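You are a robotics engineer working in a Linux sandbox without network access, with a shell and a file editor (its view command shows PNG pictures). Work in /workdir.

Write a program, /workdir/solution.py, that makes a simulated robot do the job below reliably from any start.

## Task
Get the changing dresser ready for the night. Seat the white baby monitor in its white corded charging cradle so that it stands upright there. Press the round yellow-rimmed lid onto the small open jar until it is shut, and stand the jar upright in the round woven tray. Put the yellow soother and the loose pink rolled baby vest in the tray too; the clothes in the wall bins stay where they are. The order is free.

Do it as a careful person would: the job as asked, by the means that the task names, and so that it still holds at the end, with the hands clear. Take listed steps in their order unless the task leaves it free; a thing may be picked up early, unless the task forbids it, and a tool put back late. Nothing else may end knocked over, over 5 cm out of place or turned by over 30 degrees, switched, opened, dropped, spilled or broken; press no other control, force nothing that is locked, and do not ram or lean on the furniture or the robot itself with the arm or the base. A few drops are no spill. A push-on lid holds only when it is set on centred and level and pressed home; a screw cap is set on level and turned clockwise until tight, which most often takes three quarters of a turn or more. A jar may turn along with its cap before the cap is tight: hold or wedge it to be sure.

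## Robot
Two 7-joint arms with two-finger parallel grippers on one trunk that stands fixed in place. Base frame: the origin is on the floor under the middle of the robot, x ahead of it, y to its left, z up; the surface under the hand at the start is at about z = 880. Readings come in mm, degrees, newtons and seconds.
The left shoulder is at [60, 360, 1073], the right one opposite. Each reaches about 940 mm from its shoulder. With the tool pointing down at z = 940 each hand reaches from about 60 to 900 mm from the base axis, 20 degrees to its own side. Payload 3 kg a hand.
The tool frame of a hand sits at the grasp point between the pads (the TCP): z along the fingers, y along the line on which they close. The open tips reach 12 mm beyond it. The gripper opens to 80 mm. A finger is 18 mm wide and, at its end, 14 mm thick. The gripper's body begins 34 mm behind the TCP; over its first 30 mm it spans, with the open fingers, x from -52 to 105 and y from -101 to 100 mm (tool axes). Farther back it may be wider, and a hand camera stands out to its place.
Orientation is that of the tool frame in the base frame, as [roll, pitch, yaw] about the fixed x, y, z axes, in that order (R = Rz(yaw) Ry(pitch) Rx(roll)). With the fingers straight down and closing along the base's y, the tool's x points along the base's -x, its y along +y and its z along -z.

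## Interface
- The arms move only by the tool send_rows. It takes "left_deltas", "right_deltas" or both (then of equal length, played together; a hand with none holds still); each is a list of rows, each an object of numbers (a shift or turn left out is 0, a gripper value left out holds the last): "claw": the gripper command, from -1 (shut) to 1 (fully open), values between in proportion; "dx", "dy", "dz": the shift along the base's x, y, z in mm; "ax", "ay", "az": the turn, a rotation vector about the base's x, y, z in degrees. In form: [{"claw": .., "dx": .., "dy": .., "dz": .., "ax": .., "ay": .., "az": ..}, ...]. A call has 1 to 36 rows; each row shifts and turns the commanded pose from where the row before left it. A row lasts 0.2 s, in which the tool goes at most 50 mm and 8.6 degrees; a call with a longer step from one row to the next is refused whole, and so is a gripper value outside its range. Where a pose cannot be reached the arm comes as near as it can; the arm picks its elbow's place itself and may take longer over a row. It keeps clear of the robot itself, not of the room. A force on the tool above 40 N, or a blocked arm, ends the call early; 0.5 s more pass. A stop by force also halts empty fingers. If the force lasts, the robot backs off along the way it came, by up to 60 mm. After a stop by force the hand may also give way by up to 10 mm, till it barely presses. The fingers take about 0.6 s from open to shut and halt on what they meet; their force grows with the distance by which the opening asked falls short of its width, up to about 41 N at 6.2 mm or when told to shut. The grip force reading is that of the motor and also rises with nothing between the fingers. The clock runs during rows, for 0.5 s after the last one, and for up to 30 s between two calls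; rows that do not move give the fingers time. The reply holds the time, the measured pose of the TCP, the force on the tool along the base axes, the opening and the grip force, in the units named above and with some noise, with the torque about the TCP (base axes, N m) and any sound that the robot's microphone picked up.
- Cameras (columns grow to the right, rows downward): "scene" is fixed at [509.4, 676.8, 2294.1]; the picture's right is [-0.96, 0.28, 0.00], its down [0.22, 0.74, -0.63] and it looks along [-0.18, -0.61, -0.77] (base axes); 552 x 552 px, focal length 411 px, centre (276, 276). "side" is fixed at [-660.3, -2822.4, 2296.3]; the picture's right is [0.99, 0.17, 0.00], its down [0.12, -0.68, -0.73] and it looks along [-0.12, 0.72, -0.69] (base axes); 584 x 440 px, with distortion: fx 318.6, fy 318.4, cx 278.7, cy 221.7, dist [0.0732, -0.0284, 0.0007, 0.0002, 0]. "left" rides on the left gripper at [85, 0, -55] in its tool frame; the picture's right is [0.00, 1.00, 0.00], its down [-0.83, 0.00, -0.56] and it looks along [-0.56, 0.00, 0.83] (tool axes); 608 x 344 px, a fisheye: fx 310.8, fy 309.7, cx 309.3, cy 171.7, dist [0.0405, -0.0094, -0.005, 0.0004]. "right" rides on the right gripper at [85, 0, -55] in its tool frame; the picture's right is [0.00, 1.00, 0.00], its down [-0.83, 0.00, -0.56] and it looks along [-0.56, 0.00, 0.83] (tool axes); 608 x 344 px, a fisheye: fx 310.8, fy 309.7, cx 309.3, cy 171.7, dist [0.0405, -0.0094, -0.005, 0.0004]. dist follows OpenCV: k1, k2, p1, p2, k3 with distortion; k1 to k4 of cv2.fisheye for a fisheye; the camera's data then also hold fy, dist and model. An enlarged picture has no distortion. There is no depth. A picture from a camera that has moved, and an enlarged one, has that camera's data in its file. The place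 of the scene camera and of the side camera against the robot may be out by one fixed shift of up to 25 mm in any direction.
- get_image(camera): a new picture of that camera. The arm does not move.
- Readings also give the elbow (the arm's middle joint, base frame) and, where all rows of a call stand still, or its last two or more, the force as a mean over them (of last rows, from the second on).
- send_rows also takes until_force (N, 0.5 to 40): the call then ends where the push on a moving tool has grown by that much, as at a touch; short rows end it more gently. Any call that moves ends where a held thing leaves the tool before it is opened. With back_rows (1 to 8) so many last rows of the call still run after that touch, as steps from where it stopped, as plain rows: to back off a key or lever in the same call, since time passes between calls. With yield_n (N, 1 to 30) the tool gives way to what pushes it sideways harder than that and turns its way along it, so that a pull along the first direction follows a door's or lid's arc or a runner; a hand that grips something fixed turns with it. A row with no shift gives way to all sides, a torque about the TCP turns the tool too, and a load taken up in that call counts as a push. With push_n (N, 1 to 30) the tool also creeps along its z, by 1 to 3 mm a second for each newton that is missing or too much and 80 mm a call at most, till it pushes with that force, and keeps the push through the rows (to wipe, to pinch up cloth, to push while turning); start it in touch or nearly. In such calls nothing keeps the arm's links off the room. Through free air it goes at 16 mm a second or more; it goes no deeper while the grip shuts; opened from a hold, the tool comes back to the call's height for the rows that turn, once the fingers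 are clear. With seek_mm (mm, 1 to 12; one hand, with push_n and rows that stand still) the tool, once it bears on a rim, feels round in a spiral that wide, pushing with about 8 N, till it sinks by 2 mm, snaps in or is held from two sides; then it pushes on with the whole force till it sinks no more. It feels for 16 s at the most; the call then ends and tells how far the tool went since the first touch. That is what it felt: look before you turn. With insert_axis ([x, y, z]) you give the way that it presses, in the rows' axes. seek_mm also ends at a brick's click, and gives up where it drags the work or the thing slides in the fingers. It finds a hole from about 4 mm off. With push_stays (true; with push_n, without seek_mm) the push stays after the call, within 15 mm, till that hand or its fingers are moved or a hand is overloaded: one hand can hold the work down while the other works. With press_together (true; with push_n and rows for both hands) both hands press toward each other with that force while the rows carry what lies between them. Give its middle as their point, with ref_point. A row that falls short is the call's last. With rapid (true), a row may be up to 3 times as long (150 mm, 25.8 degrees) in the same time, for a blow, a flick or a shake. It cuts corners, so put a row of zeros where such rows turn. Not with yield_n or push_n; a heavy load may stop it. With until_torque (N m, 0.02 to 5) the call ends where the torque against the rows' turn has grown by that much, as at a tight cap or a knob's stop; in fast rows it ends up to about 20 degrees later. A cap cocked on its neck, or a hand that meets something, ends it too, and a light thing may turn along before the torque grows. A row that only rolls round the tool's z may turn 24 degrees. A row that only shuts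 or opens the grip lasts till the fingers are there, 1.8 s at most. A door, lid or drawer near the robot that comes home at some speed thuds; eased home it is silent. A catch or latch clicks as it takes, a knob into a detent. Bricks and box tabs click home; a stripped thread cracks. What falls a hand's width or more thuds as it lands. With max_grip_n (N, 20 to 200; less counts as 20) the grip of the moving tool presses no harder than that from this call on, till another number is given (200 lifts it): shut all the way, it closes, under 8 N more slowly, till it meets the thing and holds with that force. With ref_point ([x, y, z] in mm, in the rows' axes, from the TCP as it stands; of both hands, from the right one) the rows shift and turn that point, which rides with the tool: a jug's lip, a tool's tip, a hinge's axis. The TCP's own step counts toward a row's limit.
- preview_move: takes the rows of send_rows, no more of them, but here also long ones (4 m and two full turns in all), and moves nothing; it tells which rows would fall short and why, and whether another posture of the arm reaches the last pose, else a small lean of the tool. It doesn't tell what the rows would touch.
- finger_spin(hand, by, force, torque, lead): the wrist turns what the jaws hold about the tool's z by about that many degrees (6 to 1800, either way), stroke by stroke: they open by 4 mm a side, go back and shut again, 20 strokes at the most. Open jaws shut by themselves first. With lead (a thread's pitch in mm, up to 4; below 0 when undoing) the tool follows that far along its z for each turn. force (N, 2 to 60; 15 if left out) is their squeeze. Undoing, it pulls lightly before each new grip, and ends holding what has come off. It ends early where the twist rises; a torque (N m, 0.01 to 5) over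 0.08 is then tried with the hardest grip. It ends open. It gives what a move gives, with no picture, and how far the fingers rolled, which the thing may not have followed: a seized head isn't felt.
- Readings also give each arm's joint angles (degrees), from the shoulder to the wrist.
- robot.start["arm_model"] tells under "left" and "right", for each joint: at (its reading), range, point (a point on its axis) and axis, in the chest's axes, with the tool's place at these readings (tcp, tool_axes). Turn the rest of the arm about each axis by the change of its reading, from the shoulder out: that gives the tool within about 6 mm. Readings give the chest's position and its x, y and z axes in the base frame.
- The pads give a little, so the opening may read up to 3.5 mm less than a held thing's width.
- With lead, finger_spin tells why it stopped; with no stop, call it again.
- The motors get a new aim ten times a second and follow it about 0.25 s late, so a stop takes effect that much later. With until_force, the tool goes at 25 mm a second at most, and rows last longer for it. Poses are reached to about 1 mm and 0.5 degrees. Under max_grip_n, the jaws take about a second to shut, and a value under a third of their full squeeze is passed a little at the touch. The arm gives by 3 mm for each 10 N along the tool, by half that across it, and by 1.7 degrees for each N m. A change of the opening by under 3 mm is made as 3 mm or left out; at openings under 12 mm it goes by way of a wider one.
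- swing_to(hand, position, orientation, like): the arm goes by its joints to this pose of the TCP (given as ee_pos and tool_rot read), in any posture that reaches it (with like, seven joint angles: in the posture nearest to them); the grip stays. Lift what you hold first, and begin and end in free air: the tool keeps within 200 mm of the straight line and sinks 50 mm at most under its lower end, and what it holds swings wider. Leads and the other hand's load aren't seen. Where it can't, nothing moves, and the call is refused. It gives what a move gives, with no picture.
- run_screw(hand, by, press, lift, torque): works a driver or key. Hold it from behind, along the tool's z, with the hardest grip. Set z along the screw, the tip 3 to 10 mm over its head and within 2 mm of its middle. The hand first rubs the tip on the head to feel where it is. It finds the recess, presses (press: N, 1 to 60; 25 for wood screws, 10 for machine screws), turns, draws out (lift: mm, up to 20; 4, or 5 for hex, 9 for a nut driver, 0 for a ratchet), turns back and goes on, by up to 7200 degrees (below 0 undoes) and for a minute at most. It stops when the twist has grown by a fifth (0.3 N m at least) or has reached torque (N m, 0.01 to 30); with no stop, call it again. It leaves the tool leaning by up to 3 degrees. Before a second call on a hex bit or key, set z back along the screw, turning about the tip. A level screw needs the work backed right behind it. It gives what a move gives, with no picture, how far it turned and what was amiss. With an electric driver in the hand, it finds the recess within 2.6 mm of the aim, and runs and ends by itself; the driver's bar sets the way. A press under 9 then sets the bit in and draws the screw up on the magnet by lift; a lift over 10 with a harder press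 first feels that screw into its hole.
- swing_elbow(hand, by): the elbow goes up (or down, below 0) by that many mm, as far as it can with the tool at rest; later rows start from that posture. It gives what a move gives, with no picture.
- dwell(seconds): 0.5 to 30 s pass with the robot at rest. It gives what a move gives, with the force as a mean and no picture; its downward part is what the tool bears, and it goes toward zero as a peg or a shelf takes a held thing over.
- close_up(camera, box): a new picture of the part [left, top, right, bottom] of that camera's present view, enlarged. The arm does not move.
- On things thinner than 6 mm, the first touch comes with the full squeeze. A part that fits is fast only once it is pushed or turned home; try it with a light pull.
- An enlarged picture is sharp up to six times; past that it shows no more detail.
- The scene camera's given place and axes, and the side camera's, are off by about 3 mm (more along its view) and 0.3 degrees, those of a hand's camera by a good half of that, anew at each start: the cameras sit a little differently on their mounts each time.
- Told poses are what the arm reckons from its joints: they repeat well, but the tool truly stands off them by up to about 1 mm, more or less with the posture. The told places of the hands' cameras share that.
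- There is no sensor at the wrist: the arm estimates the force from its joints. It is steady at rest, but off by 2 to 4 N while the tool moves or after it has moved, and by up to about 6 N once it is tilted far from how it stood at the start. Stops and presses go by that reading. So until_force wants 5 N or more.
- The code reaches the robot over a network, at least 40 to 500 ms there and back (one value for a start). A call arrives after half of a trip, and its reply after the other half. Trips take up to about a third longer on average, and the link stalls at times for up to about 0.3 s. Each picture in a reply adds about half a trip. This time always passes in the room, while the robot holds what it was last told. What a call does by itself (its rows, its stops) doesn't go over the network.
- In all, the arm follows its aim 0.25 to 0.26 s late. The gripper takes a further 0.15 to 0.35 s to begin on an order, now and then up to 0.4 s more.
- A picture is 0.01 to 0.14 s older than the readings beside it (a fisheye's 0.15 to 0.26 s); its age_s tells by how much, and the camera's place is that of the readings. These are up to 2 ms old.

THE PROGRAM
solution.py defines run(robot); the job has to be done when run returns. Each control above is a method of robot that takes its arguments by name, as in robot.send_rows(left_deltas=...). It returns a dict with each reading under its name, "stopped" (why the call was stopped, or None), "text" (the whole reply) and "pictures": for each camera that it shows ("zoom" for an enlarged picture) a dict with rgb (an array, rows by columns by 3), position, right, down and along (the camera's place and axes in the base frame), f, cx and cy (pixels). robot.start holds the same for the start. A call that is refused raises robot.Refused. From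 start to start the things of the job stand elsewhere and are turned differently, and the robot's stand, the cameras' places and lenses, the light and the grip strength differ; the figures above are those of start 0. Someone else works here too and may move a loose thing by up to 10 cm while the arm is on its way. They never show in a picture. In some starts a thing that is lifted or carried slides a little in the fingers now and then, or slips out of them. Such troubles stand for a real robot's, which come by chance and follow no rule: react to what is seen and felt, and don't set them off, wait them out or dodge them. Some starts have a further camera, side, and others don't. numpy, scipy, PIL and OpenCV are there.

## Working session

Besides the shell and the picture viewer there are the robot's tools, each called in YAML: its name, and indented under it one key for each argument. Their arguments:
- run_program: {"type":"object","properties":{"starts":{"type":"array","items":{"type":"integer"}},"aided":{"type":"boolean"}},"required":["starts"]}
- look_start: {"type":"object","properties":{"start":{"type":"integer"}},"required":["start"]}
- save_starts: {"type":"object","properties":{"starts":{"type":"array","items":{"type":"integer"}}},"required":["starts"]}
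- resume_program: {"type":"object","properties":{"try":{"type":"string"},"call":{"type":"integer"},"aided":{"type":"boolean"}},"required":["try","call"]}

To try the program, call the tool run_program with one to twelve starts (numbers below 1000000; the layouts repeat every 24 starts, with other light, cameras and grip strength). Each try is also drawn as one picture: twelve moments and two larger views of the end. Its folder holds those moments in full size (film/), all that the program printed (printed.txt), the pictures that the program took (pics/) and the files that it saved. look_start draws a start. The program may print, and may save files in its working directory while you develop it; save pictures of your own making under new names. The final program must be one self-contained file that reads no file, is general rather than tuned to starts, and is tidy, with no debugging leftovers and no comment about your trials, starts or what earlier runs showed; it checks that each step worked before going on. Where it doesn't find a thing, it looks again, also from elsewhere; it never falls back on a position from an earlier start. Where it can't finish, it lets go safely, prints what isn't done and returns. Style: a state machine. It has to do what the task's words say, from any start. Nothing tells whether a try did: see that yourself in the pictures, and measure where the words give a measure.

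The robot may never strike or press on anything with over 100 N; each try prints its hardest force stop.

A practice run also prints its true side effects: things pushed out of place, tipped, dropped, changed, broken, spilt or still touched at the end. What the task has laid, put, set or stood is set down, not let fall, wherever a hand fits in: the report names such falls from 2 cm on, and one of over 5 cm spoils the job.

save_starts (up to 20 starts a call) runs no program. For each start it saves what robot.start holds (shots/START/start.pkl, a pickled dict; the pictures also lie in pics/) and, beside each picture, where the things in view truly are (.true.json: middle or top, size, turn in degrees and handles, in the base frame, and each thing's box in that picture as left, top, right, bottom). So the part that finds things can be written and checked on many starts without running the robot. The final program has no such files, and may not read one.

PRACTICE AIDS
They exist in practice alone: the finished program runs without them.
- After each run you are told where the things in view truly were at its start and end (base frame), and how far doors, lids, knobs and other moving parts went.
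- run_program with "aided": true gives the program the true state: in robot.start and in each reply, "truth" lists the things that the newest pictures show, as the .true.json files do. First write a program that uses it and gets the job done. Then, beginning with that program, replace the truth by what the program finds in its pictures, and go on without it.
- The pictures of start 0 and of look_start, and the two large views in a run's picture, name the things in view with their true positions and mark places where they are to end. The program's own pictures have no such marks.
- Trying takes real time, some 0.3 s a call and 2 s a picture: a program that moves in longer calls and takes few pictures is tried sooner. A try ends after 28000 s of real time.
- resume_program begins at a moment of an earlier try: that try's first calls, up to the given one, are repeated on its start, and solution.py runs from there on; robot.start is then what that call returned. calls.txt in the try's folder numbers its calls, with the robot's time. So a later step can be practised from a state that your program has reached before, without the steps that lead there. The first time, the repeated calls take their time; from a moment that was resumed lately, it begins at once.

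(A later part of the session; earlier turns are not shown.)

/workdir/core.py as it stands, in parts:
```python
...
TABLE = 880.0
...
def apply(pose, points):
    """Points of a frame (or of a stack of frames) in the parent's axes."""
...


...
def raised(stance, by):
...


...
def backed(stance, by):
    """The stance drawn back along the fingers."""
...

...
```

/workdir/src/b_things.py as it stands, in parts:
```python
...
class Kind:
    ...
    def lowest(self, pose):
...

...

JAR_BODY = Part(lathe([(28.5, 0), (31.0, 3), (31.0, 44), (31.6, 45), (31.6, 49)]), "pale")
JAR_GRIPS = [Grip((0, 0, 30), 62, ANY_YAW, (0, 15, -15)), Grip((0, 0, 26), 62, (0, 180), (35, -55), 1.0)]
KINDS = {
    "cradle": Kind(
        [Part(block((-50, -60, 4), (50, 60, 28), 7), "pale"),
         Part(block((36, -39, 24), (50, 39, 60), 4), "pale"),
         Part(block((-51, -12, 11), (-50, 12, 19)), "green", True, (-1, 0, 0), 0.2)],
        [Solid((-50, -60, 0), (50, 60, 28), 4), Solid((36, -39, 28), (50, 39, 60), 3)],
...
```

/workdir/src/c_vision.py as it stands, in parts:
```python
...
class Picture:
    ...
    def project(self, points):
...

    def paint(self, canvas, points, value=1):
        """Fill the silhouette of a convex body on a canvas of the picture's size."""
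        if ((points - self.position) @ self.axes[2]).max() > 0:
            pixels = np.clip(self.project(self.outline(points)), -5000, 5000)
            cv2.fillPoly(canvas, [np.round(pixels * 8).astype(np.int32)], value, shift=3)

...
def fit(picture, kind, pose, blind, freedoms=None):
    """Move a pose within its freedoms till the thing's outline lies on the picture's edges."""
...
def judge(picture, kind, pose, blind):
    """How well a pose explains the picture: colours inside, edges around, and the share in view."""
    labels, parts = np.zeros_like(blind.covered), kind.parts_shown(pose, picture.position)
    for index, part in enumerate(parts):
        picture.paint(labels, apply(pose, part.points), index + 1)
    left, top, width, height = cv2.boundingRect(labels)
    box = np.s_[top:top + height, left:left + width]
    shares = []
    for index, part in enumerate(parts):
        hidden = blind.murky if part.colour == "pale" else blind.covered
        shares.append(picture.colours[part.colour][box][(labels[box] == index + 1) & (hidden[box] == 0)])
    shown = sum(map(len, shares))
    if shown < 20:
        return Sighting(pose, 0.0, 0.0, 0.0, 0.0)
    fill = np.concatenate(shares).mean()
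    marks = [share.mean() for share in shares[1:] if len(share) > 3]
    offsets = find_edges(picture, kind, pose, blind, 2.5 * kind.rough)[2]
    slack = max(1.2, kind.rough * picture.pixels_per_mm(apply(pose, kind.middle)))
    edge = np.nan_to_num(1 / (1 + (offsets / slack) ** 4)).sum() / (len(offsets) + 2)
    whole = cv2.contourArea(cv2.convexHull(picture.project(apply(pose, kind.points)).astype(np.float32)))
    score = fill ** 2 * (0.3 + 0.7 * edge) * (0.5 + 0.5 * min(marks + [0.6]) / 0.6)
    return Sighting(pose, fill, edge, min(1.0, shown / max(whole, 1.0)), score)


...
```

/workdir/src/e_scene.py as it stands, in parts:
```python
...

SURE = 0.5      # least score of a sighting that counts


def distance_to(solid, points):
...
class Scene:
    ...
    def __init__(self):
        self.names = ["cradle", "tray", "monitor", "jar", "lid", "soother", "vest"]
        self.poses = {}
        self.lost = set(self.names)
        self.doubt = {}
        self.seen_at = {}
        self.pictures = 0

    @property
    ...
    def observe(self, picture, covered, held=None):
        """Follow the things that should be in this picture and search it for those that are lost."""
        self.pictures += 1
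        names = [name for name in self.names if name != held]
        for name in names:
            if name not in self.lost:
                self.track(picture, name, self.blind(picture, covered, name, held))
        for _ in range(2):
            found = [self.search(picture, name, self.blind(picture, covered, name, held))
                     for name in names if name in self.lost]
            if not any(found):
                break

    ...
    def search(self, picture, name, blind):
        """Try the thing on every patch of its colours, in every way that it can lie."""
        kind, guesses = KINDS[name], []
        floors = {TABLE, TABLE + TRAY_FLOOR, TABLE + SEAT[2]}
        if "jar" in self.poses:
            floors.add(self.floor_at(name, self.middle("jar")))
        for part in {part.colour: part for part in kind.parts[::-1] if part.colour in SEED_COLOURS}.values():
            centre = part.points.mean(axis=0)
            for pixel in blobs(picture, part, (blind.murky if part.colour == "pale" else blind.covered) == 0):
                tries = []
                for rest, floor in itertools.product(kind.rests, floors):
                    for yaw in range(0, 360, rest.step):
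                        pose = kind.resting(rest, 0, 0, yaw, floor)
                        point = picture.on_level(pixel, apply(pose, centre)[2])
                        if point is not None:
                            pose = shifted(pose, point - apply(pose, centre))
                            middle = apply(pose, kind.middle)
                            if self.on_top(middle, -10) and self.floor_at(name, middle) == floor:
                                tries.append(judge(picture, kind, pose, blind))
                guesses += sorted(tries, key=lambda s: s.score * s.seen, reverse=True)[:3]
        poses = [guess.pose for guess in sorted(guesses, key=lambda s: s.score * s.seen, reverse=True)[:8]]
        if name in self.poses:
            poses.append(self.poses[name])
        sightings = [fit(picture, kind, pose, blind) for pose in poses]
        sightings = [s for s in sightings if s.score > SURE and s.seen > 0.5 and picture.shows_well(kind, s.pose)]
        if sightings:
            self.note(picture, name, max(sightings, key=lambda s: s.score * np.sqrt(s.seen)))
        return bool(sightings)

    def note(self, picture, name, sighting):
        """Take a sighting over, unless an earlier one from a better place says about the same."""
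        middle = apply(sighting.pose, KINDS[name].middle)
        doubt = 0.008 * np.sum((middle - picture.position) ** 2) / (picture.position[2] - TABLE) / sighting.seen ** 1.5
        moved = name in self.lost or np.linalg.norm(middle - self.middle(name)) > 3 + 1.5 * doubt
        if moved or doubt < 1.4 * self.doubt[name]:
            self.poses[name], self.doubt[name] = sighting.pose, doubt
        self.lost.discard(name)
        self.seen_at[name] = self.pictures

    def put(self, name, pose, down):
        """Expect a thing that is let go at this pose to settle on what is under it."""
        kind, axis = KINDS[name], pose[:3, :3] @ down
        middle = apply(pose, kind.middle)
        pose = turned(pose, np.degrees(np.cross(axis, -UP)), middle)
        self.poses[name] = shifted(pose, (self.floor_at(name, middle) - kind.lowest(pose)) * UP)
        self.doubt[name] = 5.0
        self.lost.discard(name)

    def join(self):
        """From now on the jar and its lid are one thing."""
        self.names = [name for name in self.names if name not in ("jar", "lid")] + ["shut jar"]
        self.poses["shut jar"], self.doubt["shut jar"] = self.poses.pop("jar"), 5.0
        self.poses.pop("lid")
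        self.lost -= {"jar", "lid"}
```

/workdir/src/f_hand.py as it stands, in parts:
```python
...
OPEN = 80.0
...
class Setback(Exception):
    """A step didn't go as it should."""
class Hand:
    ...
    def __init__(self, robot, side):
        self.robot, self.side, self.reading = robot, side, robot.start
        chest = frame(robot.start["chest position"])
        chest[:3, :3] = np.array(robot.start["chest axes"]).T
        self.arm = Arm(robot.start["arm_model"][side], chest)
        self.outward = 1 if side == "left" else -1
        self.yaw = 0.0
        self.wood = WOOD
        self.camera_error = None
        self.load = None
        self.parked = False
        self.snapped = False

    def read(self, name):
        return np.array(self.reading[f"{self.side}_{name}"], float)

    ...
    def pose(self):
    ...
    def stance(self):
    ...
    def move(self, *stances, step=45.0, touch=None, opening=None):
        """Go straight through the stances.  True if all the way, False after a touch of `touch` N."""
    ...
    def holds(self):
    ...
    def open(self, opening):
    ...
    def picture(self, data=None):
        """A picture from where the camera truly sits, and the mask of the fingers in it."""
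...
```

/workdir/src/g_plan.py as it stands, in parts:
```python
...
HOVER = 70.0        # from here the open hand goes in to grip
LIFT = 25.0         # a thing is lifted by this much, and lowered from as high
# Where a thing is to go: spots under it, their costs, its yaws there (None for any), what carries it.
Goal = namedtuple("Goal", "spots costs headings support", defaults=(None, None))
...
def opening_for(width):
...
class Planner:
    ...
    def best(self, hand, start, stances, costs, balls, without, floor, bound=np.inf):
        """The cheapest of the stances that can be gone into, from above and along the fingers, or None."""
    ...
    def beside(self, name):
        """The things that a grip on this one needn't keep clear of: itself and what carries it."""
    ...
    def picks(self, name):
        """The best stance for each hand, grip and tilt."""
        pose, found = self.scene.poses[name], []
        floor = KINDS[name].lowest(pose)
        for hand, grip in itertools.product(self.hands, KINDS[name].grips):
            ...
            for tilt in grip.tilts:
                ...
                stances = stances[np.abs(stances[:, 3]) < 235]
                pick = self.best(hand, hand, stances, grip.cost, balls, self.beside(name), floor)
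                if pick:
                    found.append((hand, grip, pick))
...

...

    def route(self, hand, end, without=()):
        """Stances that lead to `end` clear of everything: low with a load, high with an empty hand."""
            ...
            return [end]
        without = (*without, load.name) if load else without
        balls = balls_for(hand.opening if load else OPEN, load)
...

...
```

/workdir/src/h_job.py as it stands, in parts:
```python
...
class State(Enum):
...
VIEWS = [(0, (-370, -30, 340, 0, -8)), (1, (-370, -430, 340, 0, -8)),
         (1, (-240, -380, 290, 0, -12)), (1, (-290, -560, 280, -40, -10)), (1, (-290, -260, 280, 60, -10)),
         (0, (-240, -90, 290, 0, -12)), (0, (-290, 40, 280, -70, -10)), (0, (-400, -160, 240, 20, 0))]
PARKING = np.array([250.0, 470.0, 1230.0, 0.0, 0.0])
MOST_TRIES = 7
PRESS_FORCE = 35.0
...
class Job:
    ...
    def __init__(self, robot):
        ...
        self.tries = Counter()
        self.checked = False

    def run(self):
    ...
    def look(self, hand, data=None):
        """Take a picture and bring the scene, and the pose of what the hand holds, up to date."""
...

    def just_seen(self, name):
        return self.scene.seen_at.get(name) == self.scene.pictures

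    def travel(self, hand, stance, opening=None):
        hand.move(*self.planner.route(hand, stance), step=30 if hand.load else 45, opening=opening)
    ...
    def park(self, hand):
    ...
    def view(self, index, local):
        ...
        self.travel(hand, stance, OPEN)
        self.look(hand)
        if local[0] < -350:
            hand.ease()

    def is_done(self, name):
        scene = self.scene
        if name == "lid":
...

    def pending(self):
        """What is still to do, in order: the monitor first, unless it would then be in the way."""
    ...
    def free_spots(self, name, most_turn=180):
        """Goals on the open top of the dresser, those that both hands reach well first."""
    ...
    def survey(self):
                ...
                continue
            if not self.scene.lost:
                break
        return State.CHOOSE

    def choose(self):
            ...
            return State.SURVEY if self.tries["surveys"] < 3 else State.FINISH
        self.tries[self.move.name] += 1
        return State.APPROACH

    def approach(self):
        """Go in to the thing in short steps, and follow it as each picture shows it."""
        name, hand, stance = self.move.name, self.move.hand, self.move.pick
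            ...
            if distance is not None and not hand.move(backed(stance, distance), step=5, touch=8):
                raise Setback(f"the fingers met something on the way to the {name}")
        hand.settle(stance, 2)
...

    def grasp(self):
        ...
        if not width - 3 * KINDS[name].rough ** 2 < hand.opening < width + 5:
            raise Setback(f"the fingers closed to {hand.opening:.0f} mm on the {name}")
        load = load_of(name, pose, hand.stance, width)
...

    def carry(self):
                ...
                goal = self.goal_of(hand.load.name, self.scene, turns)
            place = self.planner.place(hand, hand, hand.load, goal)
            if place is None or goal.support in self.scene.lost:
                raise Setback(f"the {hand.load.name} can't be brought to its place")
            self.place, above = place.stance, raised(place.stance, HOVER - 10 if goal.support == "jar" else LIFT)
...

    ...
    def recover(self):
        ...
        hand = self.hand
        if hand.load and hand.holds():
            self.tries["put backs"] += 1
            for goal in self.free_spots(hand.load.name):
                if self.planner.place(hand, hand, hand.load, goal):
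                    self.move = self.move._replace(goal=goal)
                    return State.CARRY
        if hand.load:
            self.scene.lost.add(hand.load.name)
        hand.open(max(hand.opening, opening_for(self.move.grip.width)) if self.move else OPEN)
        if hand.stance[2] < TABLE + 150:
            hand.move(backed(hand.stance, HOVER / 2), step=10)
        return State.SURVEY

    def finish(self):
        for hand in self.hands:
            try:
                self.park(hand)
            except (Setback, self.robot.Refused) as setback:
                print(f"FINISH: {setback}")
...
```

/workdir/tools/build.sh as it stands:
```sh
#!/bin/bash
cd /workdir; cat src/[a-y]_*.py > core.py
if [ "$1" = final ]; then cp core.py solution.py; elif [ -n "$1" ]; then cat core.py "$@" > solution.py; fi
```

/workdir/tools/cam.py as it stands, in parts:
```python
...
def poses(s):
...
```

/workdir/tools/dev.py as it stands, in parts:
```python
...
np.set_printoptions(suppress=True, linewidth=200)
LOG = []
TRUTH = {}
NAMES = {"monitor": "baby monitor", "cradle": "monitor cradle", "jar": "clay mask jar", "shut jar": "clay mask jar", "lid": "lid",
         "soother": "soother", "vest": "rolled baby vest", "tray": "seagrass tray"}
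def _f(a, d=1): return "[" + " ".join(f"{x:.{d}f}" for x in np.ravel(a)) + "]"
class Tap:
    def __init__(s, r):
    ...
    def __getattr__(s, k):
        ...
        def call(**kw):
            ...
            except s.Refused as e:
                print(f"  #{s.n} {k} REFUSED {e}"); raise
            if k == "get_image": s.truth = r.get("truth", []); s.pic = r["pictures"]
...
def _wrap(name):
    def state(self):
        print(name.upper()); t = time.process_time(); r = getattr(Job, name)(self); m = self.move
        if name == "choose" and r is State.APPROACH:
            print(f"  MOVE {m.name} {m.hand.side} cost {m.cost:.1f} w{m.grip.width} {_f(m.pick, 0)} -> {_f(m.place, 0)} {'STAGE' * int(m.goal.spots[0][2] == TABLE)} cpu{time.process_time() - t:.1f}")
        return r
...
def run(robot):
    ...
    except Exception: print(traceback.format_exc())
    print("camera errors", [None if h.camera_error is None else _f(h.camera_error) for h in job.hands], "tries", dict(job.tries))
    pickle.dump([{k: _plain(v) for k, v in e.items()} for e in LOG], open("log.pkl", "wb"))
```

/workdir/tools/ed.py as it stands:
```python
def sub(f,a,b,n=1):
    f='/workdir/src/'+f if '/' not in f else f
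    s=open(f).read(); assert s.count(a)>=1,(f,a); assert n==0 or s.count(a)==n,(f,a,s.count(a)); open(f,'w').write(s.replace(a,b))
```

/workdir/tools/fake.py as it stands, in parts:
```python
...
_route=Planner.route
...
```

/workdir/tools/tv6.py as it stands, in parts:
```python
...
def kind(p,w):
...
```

View /workdir/view/a.jpg

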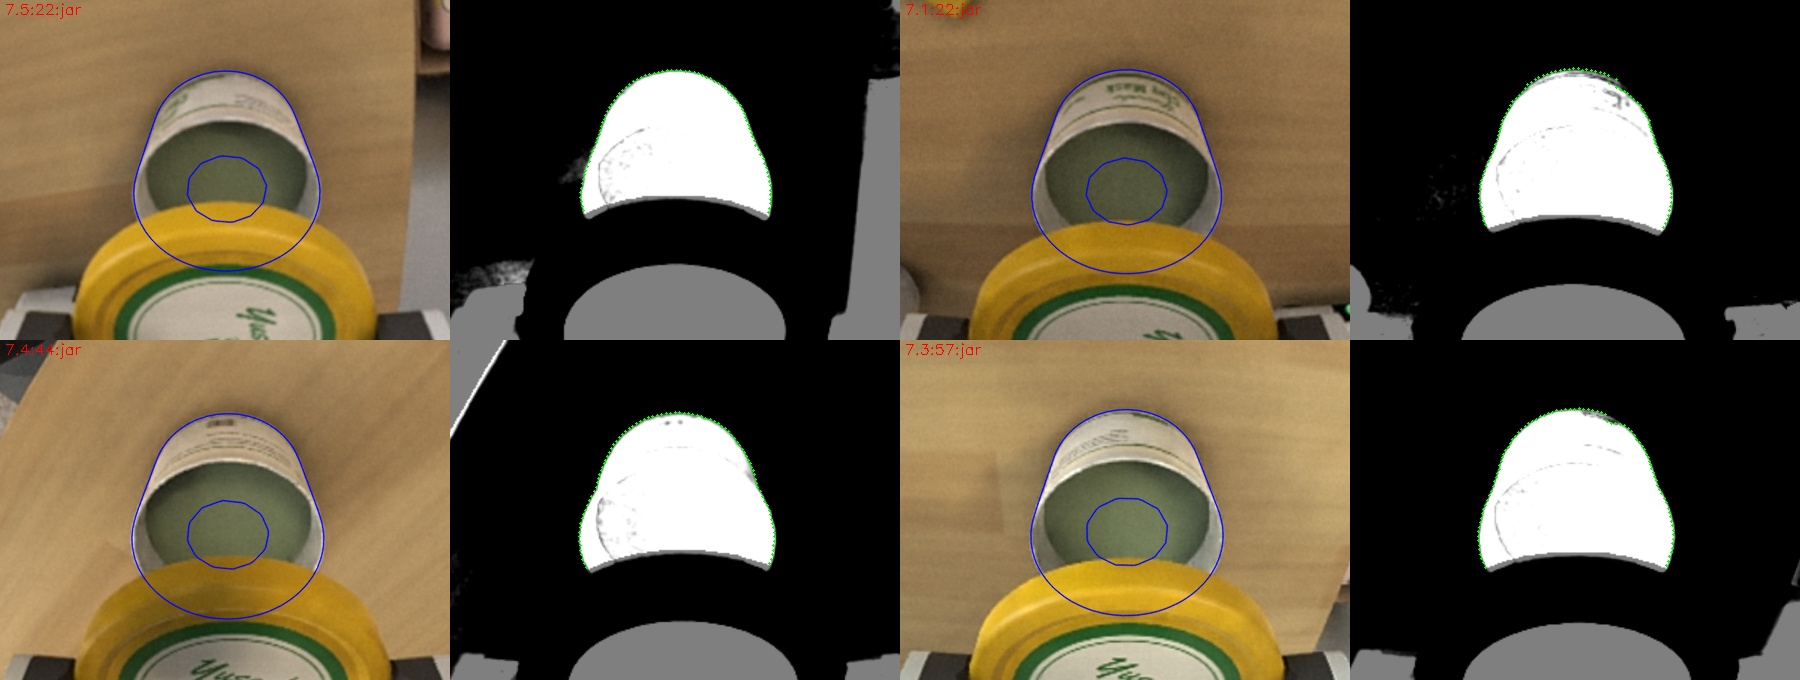

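```bash
cd /workdir; python3 - <<'E'
import sys; sys.path.insert(0,'tools')
from ed import sub
sub('b_things.py','[(28.5, 0), (31.0, 3), (31.0, 44), (31.6, 45), (31.6, 49)]','[(30.0, 0), (31.0, 2), (31.0, 44), (31.6, 45), (31.6, 49)]')
E
tools/build.sh; cd tools; OMP_NUM_THREADS=1 timeout 500 python3 t3.py lid; cat fake.py
```

```text
5.2 lid [0.3 0.  0.3 9.5 0. ] [ 0.3 -0.5  0.4] [ 0.6 -0.1  0.3] [ 0.  -0.3  0.3] [ 0.4  1.1 -0.7]
7.0 lid [ 0.2  0.   1.   9.5 -0.1] [0.3 0.  0.7] [-0.6  0.3 -2.6]
7.1 lid [0.2 0.5 0.8 9.5 0.3] [1.5 0.3 0.8] [-1.4 -1.   1.6]
7.3 lid [ 0.2  0.   0.4  9.4 -0.5] [1.2 0.  0.7] [ 0.6 -1.4 -1.1]
7.4 lid [-0.2 -0.   0.6  9.4  0.1] [-0.1  0.5  0.7] [-0.5  0.3  0.3]
7.5 lid [ 1.1 -0.2  0.   9.6 -0. ] [ 1.9 -0.   0.6] [-1.1  1.5 -1.6]
7.6 lid [-0.2 -0.4  1.7  9.4 -0.6] [ 0.2 -0.5  0.7] [-1.   0.2 -0.8]
"""kinematic-only fake robot with perfect perception, to exercise planner + state machine"""
import sys,time,pickle; sys.path[:0]=['/workdir','/workdir/tools']
import core; from core import *
from tv import true_poses
class Fake:
    class Refused(Exception): pass
    def __init__(s,start):
        s.start=pickle.load(open(f'/workdir/shots/{start%24}/start.pkl','rb')); s.st=dict(s.start); s.t=0; s.calls=0; s.pics=0
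        s.world=true_poses(start); s.held={}
        chest=frame(s.start['chest position']); s.arms={h:Arm(s.start['arm_model'][h],chest) for h in HANDS}
    def pose(s,h): return frame(s.st[h+'_ee_pos'],*s.st[h+'_tool_rot'][::-1])
    def preview_move(s,**k): return {'text':'every row is in reach'}
    def swing_elbow(s,hand,by):
        pass
        s.st=dict(s.st); a=stance_of(frame(s.start[hand+'_ee_pos'],*s.start[hand+'_tool_rot'][::-1])); s.t+=2
        s.st[hand+'_joint angles']=s.arms[hand].follow(s.arms[hand].rest,a,stance_of(s.pose(hand))[None])[0][0]; return s.st
    def swing_to(s,hand,**k): print('     SWING'); return s.swing_elbow(hand,0)
    def send_rows(s,left_deltas=None,right_deltas=None,until_force=None,**k):
        h='left' if left_deltas else 'right'; rows=left_deltas or right_deltas; st=s.st=dict(s.st); st['stopped']=None; st['text']=''; s.calls+=1; s.t+=0.7
        assert len(rows)<=36
        for r in rows:
            P=s.pose(h); d=np.array([r.get(a,0) for a in('dx','dy','dz')]); w=np.array([r.get(a,0) for a in('ax','ay','az')])
            assert np.linalg.norm(d)<=50 and np.linalg.norm(w)<=8.6,r
            s.t+=max(0.2,np.linalg.norm(d)/25 if until_force else 0)
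            Q=shifted(turned(P,w,P[:3,3]),d)
            if h in s.held:
                n,X=s.held[h]; W=Q@X; mid=apply(W,KINDS[n].middle); sc=Scene(); sc.poses=s.world; fl=sc.floor_at(n,mid)
                if n=='lid' and fl>900: fl-=2 if until_force!=PRESS_FORCE else 4
                if until_force and KINDS[n].lowest(W)<fl:
                    st['stopped']='force'; Q=shifted(Q,(fl-KINDS[n].lowest(W))*UP)
                    if until_force==PRESS_FORCE: st['text']='snap'
                s.world[n]=Q@X
                if st['text']=='snap': s.world['shut jar']=s.world.pop('jar'); s.world.pop('lid'); s.held.pop(h)
            a=stance_of(P); j,ok=s.arms[h].follow(np.array(st[h+'_joint angles']),a,stance_of(Q,a[3])[None],steps=1)
            if not ok[0] and getattr(s,'un',0)!=s.calls: s.un=s.calls; print('   UNREACHED',h,stance_of(Q).round(),j.round())
            st[h+'_joint angles']=j[0]; st[h+'_ee_pos']=Q[:3,3]; st[h+'_tool_rot']=Rotation.from_matrix(Q[:3,:3]).as_euler('xyz',degrees=True)
            if 'claw' in r:
                w=(r['claw']+1)*40; st[h+'_finger_force']=0
                if w==0:
                    n=s.job.move.name; s.held[h]=(n,inverse(Q)@s.world[n]); w=s.job.move.grip.width; st[h+'_finger_force']=20
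                else: s.held.pop(h,None)
                st[h+'_gripper_width']=w
            if st['stopped']: break
        return st
class J(Job):
    def look(s,hand,data=None):
        sc=s.scene; sc.pictures+=1; s.robot.pics+=1
        for n in sc.names: sc.poses[n]=s.robot.world[n]; sc.seen_at[n]=sc.pictures
        sc.lost=set()
    def choose(s):
        t=time.time(); r=super().choose(); m=s.move
        if r is State.APPROACH: print(f'  {m.name:9s}{m.hand.side:6s} cost {m.cost:.1f} w{m.grip.width}',m.pick.round().astype(int),'->',m.place.round().astype(int),'STAGE' if m.goal.spots[0][2]==TABLE else '',f'{time.time()-t:.1f}s',m.hand.joints.round().astype(int))
        return r
_route=Planner.route
def route(s,hand,end,without=()):
    try: return _route(s,hand,end,without)
    except Setback:
        b=balls_for(hand.opening if hand.load else OPEN,hand.load); w=(hand.load.name,) if hand.load else ()
        print('   noroute',hand.side,hand.stance.round(),end.round(),hand.joints.round(),s.hand_spare(np.array([hand.stance,end]),b,w,877).round(),hand.arm.follow(hand.joints,hand.stance,end[None])); raise
Planner.route=route
if __name__=='__main__':
  for s in map(int,sys.argv[1:]):
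    t=time.time(); r=Fake(s); j=r.job=J(r); print('start',s); j.run(); print(f'  sim {r.t:.0f}s calls {r.calls} pics {r.pics} cpu {time.time()-t:.0f}',flush=True)
```

```bash
cd /workdir; python3 - <<'E'
import sys; sys.path.insert(0,'tools')
from ed import sub
# --- vision: a mark alone tells where a thing is
sub('c_vision.py','''    def paint(self, canvas, points, value=1):''','''    def area(self, points):
        """Pixels that a convex body takes, those outside the picture too."""
        return max(cv2.contourArea(cv2.convexHull(self.project(points).astype(np.float32))), 1.0)

    def paint(self, canvas, points, value=1):''')
sub('c_vision.py','''    whole = cv2.contourArea(cv2.convexHull(picture.project(apply(pose, kind.points)).astype(np.float32)))
''','''    seen = max(shown / picture.area(apply(pose, kind.points)),
               *(0.3 * len(share) / picture.area(apply(pose, part.points)) * (not part.patch)
                 for part, share in zip(parts, shares)))
''')
sub('c_vision.py','min(1.0, shown / max(whole, 1.0))','min(seen, 1.0)')
# --- scene: unseen instead of seen_at
sub('e_scene.py','''        self.lost = set(self.names)
        self.doubt = {}
        self.seen_at = {}
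        self.pictures = 0
''','''        self.doubt = {}
        self.lost = set(self.names)     # to be searched for
        self.unseen = set()             # expected at their poses, but not yet seen there
''')
sub('e_scene.py','''        self.pictures += 1
''','')
sub('e_scene.py','''        self.lost.discard(name)
        self.seen_at[name] = self.pictures
''','''        self.lost.discard(name)
        self.unseen.discard(name)
''')
sub('e_scene.py','''        self.doubt[name] = 5.0
        self.lost.discard(name)
''','''        self.doubt[name] = 5.0
        self.lost.discard(name)
        self.unseen.add(name)
''')
sub('e_scene.py','''        self.lost -= {"jar", "lid"}
''','''        self.lost -= {"jar", "lid"}
        self.unseen = self.unseen - {"jar", "lid"} | {"shut jar"}
''')
sub('e_scene.py','''        sightings = [fit(picture, kind, pose, blind) for pose in poses]
''','''        sightings = [fit(picture, kind, pose, blind) for pose in poses]
        sightings = [s if s.pose[2, 2] > 0.99 else s._replace(score=FALLEN * s.score) for s in sightings]
''')
sub('e_scene.py','''SURE = 0.5      # least score of a sighting that counts
''','''SURE = 0.5      # least score of a sighting that counts
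FALLEN = 0.8    # a search trusts the sighting of a fallen thing by this much less
''')
# --- hand / planner: shun failed grips
sub('f_hand.py','''        self.snapped = False

    def read''','''        self.snapped = False
        self.failures = []

    def read''')
sub('g_plan.py','''                pick = self.best(hand, hand, stances, grip.cost, balls, self.beside(name), floor)
''','''                repeats = sum((np.abs(stances - failed) < ALIKE).all(axis=1) for failed in hand.failures)
                pick = self.best(hand, hand, stances, grip.cost + 2.5 * repeats, balls, self.beside(name), floor)
''')
sub('g_plan.py','''# Where a thing is to go''','''ALIKE = (20, 20, 20, 40, 12)    # stances that differ by less would fail in the same way
# Where a thing is to go''')
sub('g_plan.py','def route(self, hand, end, without=()):','def route(self, hand, end):')
sub('g_plan.py','without = (*without, load.name) if load else without','without = (load.name,) if load else ()')
# --- job
sub('h_job.py','''        self.checked = False
''','')
sub('h_job.py','''    def just_seen(self, name):
        return self.scene.seen_at.get(name) == self.scene.pictures

''','''    def sees(self, hand, name):
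        self.scene.unseen.add(name)
        self.look(hand)
        return name not in self.scene.unseen

    def give_up_grip(self, reason):
        self.hand.failures.append(self.move.pick)
        raise Setback(reason)

''')
sub('h_job.py','''            self.look(hand)
            if not self.just_seen(name):
                self.scene.lost.add(name)
                raise Setback(f"the {name} isn't where it was")
''','''            if not self.sees(hand, name):
                self.scene.lost.add(name)
                self.give_up_grip(f"the {name} isn't where it was")
''')
sub('h_job.py','''raise Setback(f"the fingers met something on the way to the {name}")''','''self.give_up_grip(f"the fingers met something on the way to the {name}")''')
sub('h_job.py','''raise Setback(f"the fingers closed to {hand.opening:.0f} mm on the {name}")''','''self.give_up_grip(f"the fingers closed to {hand.opening:.0f} mm on the {name}")''')
sub('h_job.py','''            if not self.scene.lost:
                break
        return State.CHOOSE
''','''            if not self.scene.lost | self.scene.unseen:
                break
        self.scene.lost |= self.scene.unseen
        return State.CHOOSE
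''')
sub('h_job.py','''         (1, (-240, -380, 290, 0, -12)), (1, (-290, -560, 280, -40, -10)), (1, (-290, -260, 280, 60, -10)),
         (0, (-240, -90, 290, 0, -12)), (0, (-290, 40, 280, -70, -10)), (0, (-400, -160, 240, 20, 0))]''',
'''         (1, (-240, -380, 290, 0, -12)), (1, (-290, -560, 280, -40, -10)), (1, (-290, -260, 280, 60, -10)),
         (0, (-330, -20, 300, 0, 12)), (0, (-240, -90, 290, 0, -12)), (0, (-290, 40, 280, -70, -10)),
         (0, (-400, -160, 240, 20, 0))]''')
sub('h_job.py','''        self.look(hand)
        return State.SURVEY

    def recover''','''        self.look(hand)
        if not self.pending():
            self.scene.unseen |= set(self.scene.names) - {"cradle"}
        return State.SURVEY

    def recover''')
sub('h_job.py','''            place = self.planner.place(hand, hand, hand.load, goal)
            if place is None or goal.support in self.scene.lost:
''','''            aside = np.linalg.norm((goal.spots - self.place[:3])[:, :2], axis=1)
            place = self.planner.place(hand, hand, hand.load, goal._replace(costs=goal.costs + aside / 150))
            if place is None or goal.support in self.scene.lost:
''')
sub('h_job.py','''        self.tries[self.move.name] += 1
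        return State.APPROACH
''','''        self.tries[self.move.name] += 1
        self.tries["put backs"] = 0
        self.place = self.move.place
        return State.APPROACH
''')
sub('h_job.py','''        if hand.load and hand.holds():
            self.tries["put backs"] += 1
            for goal in self.free_spots(hand.load.name):
                if self.planner.place(hand, hand, hand.load, goal):
                    self.move = self.move._replace(goal=goal)
                    return State.CARRY
        if hand.load:
            self.scene.lost.add(hand.load.name)
        hand.open(max(hand.opening, opening_for(self.move.grip.width)) if self.move else OPEN)
        if hand.stance[2] < TABLE + 150:
            hand.move(backed(hand.stance, HOVER / 2), step=10)
        return State.SURVEY

    def finish(self):
        for hand in self.hands:
            try:
                self.park(hand)
''','''        self.tries["put backs"] += 1
        if hand.load and hand.holds() and self.tries["put backs"] < 4:
            for goal in self.free_spots(hand.load.name)[self.tries["put backs"] - 1:]:
                if self.planner.place(hand, hand, hand.load, goal):
                    self.move = self.move._replace(goal=goal)
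                    return State.CARRY
        self.let_go(hand)
        return State.SURVEY

    def finish(self):
        """Take the hands clear and tell what is left."""
        for hand in self.hands:
            try:
                if hand.load:
                    self.let_go(hand)
                self.park(hand)
''')
sub('h_job.py','''    def is_done(self, name):''','''    def let_go(self, hand):
        """Lower what the hand may still hold till it touches, open, and draw back."""
        load = hand.load
        if load:
            self.scene.lost.add(load.name)
        if load and hand.holds():
            height = KINDS[load.name].lowest(hand.pose @ load.pose) - TABLE
            hand.move(raised(hand.stance, -height - 5), step=4, touch=7)
        hand.open(max(hand.opening, opening_for(self.move.grip.width)) if self.move else OPEN)
        if hand.stance[2] < TABLE + 150:
            hand.move(backed(hand.stance, HOVER / 2), step=10)

    def is_done(self, name):''')
# --- dev wrapper
sub('/workdir/tools/dev.py','''LOG = []
''','''LOG = []
import builtins
_TR = open("trace.txt", "w", buffering=1)
def trace(*a): builtins.print(*a, file=_TR)
def print(*a): trace("!!", *a); builtins.print(*a)
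''')
s=open('/workdir/tools/dev.py').read()
s=s.replace('print(f"  #','trace(f"  #').replace('print(name.upper())','trace(name.upper())').replace('print(f"  MOVE','trace(f"  MOVE')
s=s.replace('print("camera errors", [None if h.camera_error is None else _f(h.camera_error) for h in job.hands], "tries", dict(job.tries))','trace("camera errors", [None if h.camera_error is None else _f(h.camera_error) for h in job.hands]); print("tries", {k: v for k, v in job.tries.items() if v > 1}, "pics", len(LOG), "cpu", round(time.process_time()))')
open('/workdir/tools/dev.py','w').write(s)
s=open('/workdir/tools/fake.py').read()
s=s.replace("sc=s.scene; sc.pictures+=1; s.robot.pics+=1","sc=s.scene; s.robot.pics+=1").replace("sc.poses[n]=s.robot.world[n]; sc.seen_at[n]=sc.pictures","sc.poses[n]=s.robot.world[n]").replace("sc.lost=set()","sc.lost=set(); sc.unseen=set()")
s=s.replace("def route(s,hand,end,without=()):","def route(s,hand,end):").replace("_route(s,hand,end,without)","_route(s,hand,end)")
s=s.replace("if n=='lid' and fl>900: fl-=2 if until_force!=PRESS_FORCE else 4","if n=='lid' and fl>900: fl-=2 if until_force!=PRESS_FORCE else 4")
open('/workdir/tools/fake.py','w').write(s)
E
grep -n "seen_at\|\.pictures" src/*.py tools/*.py | head; tools/build.sh tools/dev.py; cd tools; OMP_NUM_THREADS=1 timeout 560 python3 fake.py 7 8 2>&1 | tail -20
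```

```text
start 7
  monitor  left   cost 4.7 w34 [506 -73 976  49  30] -> [ 667  132 1004  -92   30]  0.2s [ 26 -35  13 128  12  93  34]
  lid      right  cost 2.3 w71 [322  75 893  45   0] -> [302 233 936  45   0]  0.1s [  1 -64 -15 142 -14 102  -8]
  vest     right  cost 5.2 w48 [ 264 -284  904  175   30] -> [ 629 -345  910   55   30]  1.4s [ 11 -53   2 139   4 102  14]
  soother  right  cost 2.3 w16 [ 311 -107  901    2    0] -> [ 526 -373  907    2    0]  1.9s [ 23 -54  -5 139  -1 102  22]
  shut jar right  cost 3.2 w62 [302 233 910  37 -15] -> [ 584 -300  916   97  -15]  2.6s [ 13 -53   1 139   3 102  16]
  sim 165s calls 67 pics 43 cpu 13
start 8
  monitor  left   cost 4.3 w34 [558 185 976 -36  30] -> [ 656  284 1004  -85   30]  0.2s [ 14 -48   9 136  10  98  26]
  lid      right  cost 3.1 w71 [320 186 893  60   0] -> [310 336 936  60   0]  0.1s [  5 -65 -16 142 -15 102  -6]
  vest     right  cost 2.4 w48 [ 377 -290  904   58    0] -> [ 613 -314  910   38    0]  1.2s [ 18 -39   9 131   8  95  20]
  soother  right  cost 3.6 w16 [ 363 -165  901    3    0] -> [ 613 -248  907   63    0]  3.0s [ 30 -38   1 131   4  94  26]
  shut jar right  cost 4.5 w62 [310 336 910  35  15] -> [ 681 -241  916   -5   15]  2.9s [ 25 -38   4 131   6  95  23]
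  sim 148s calls 66 pics 43 cpu 17
```

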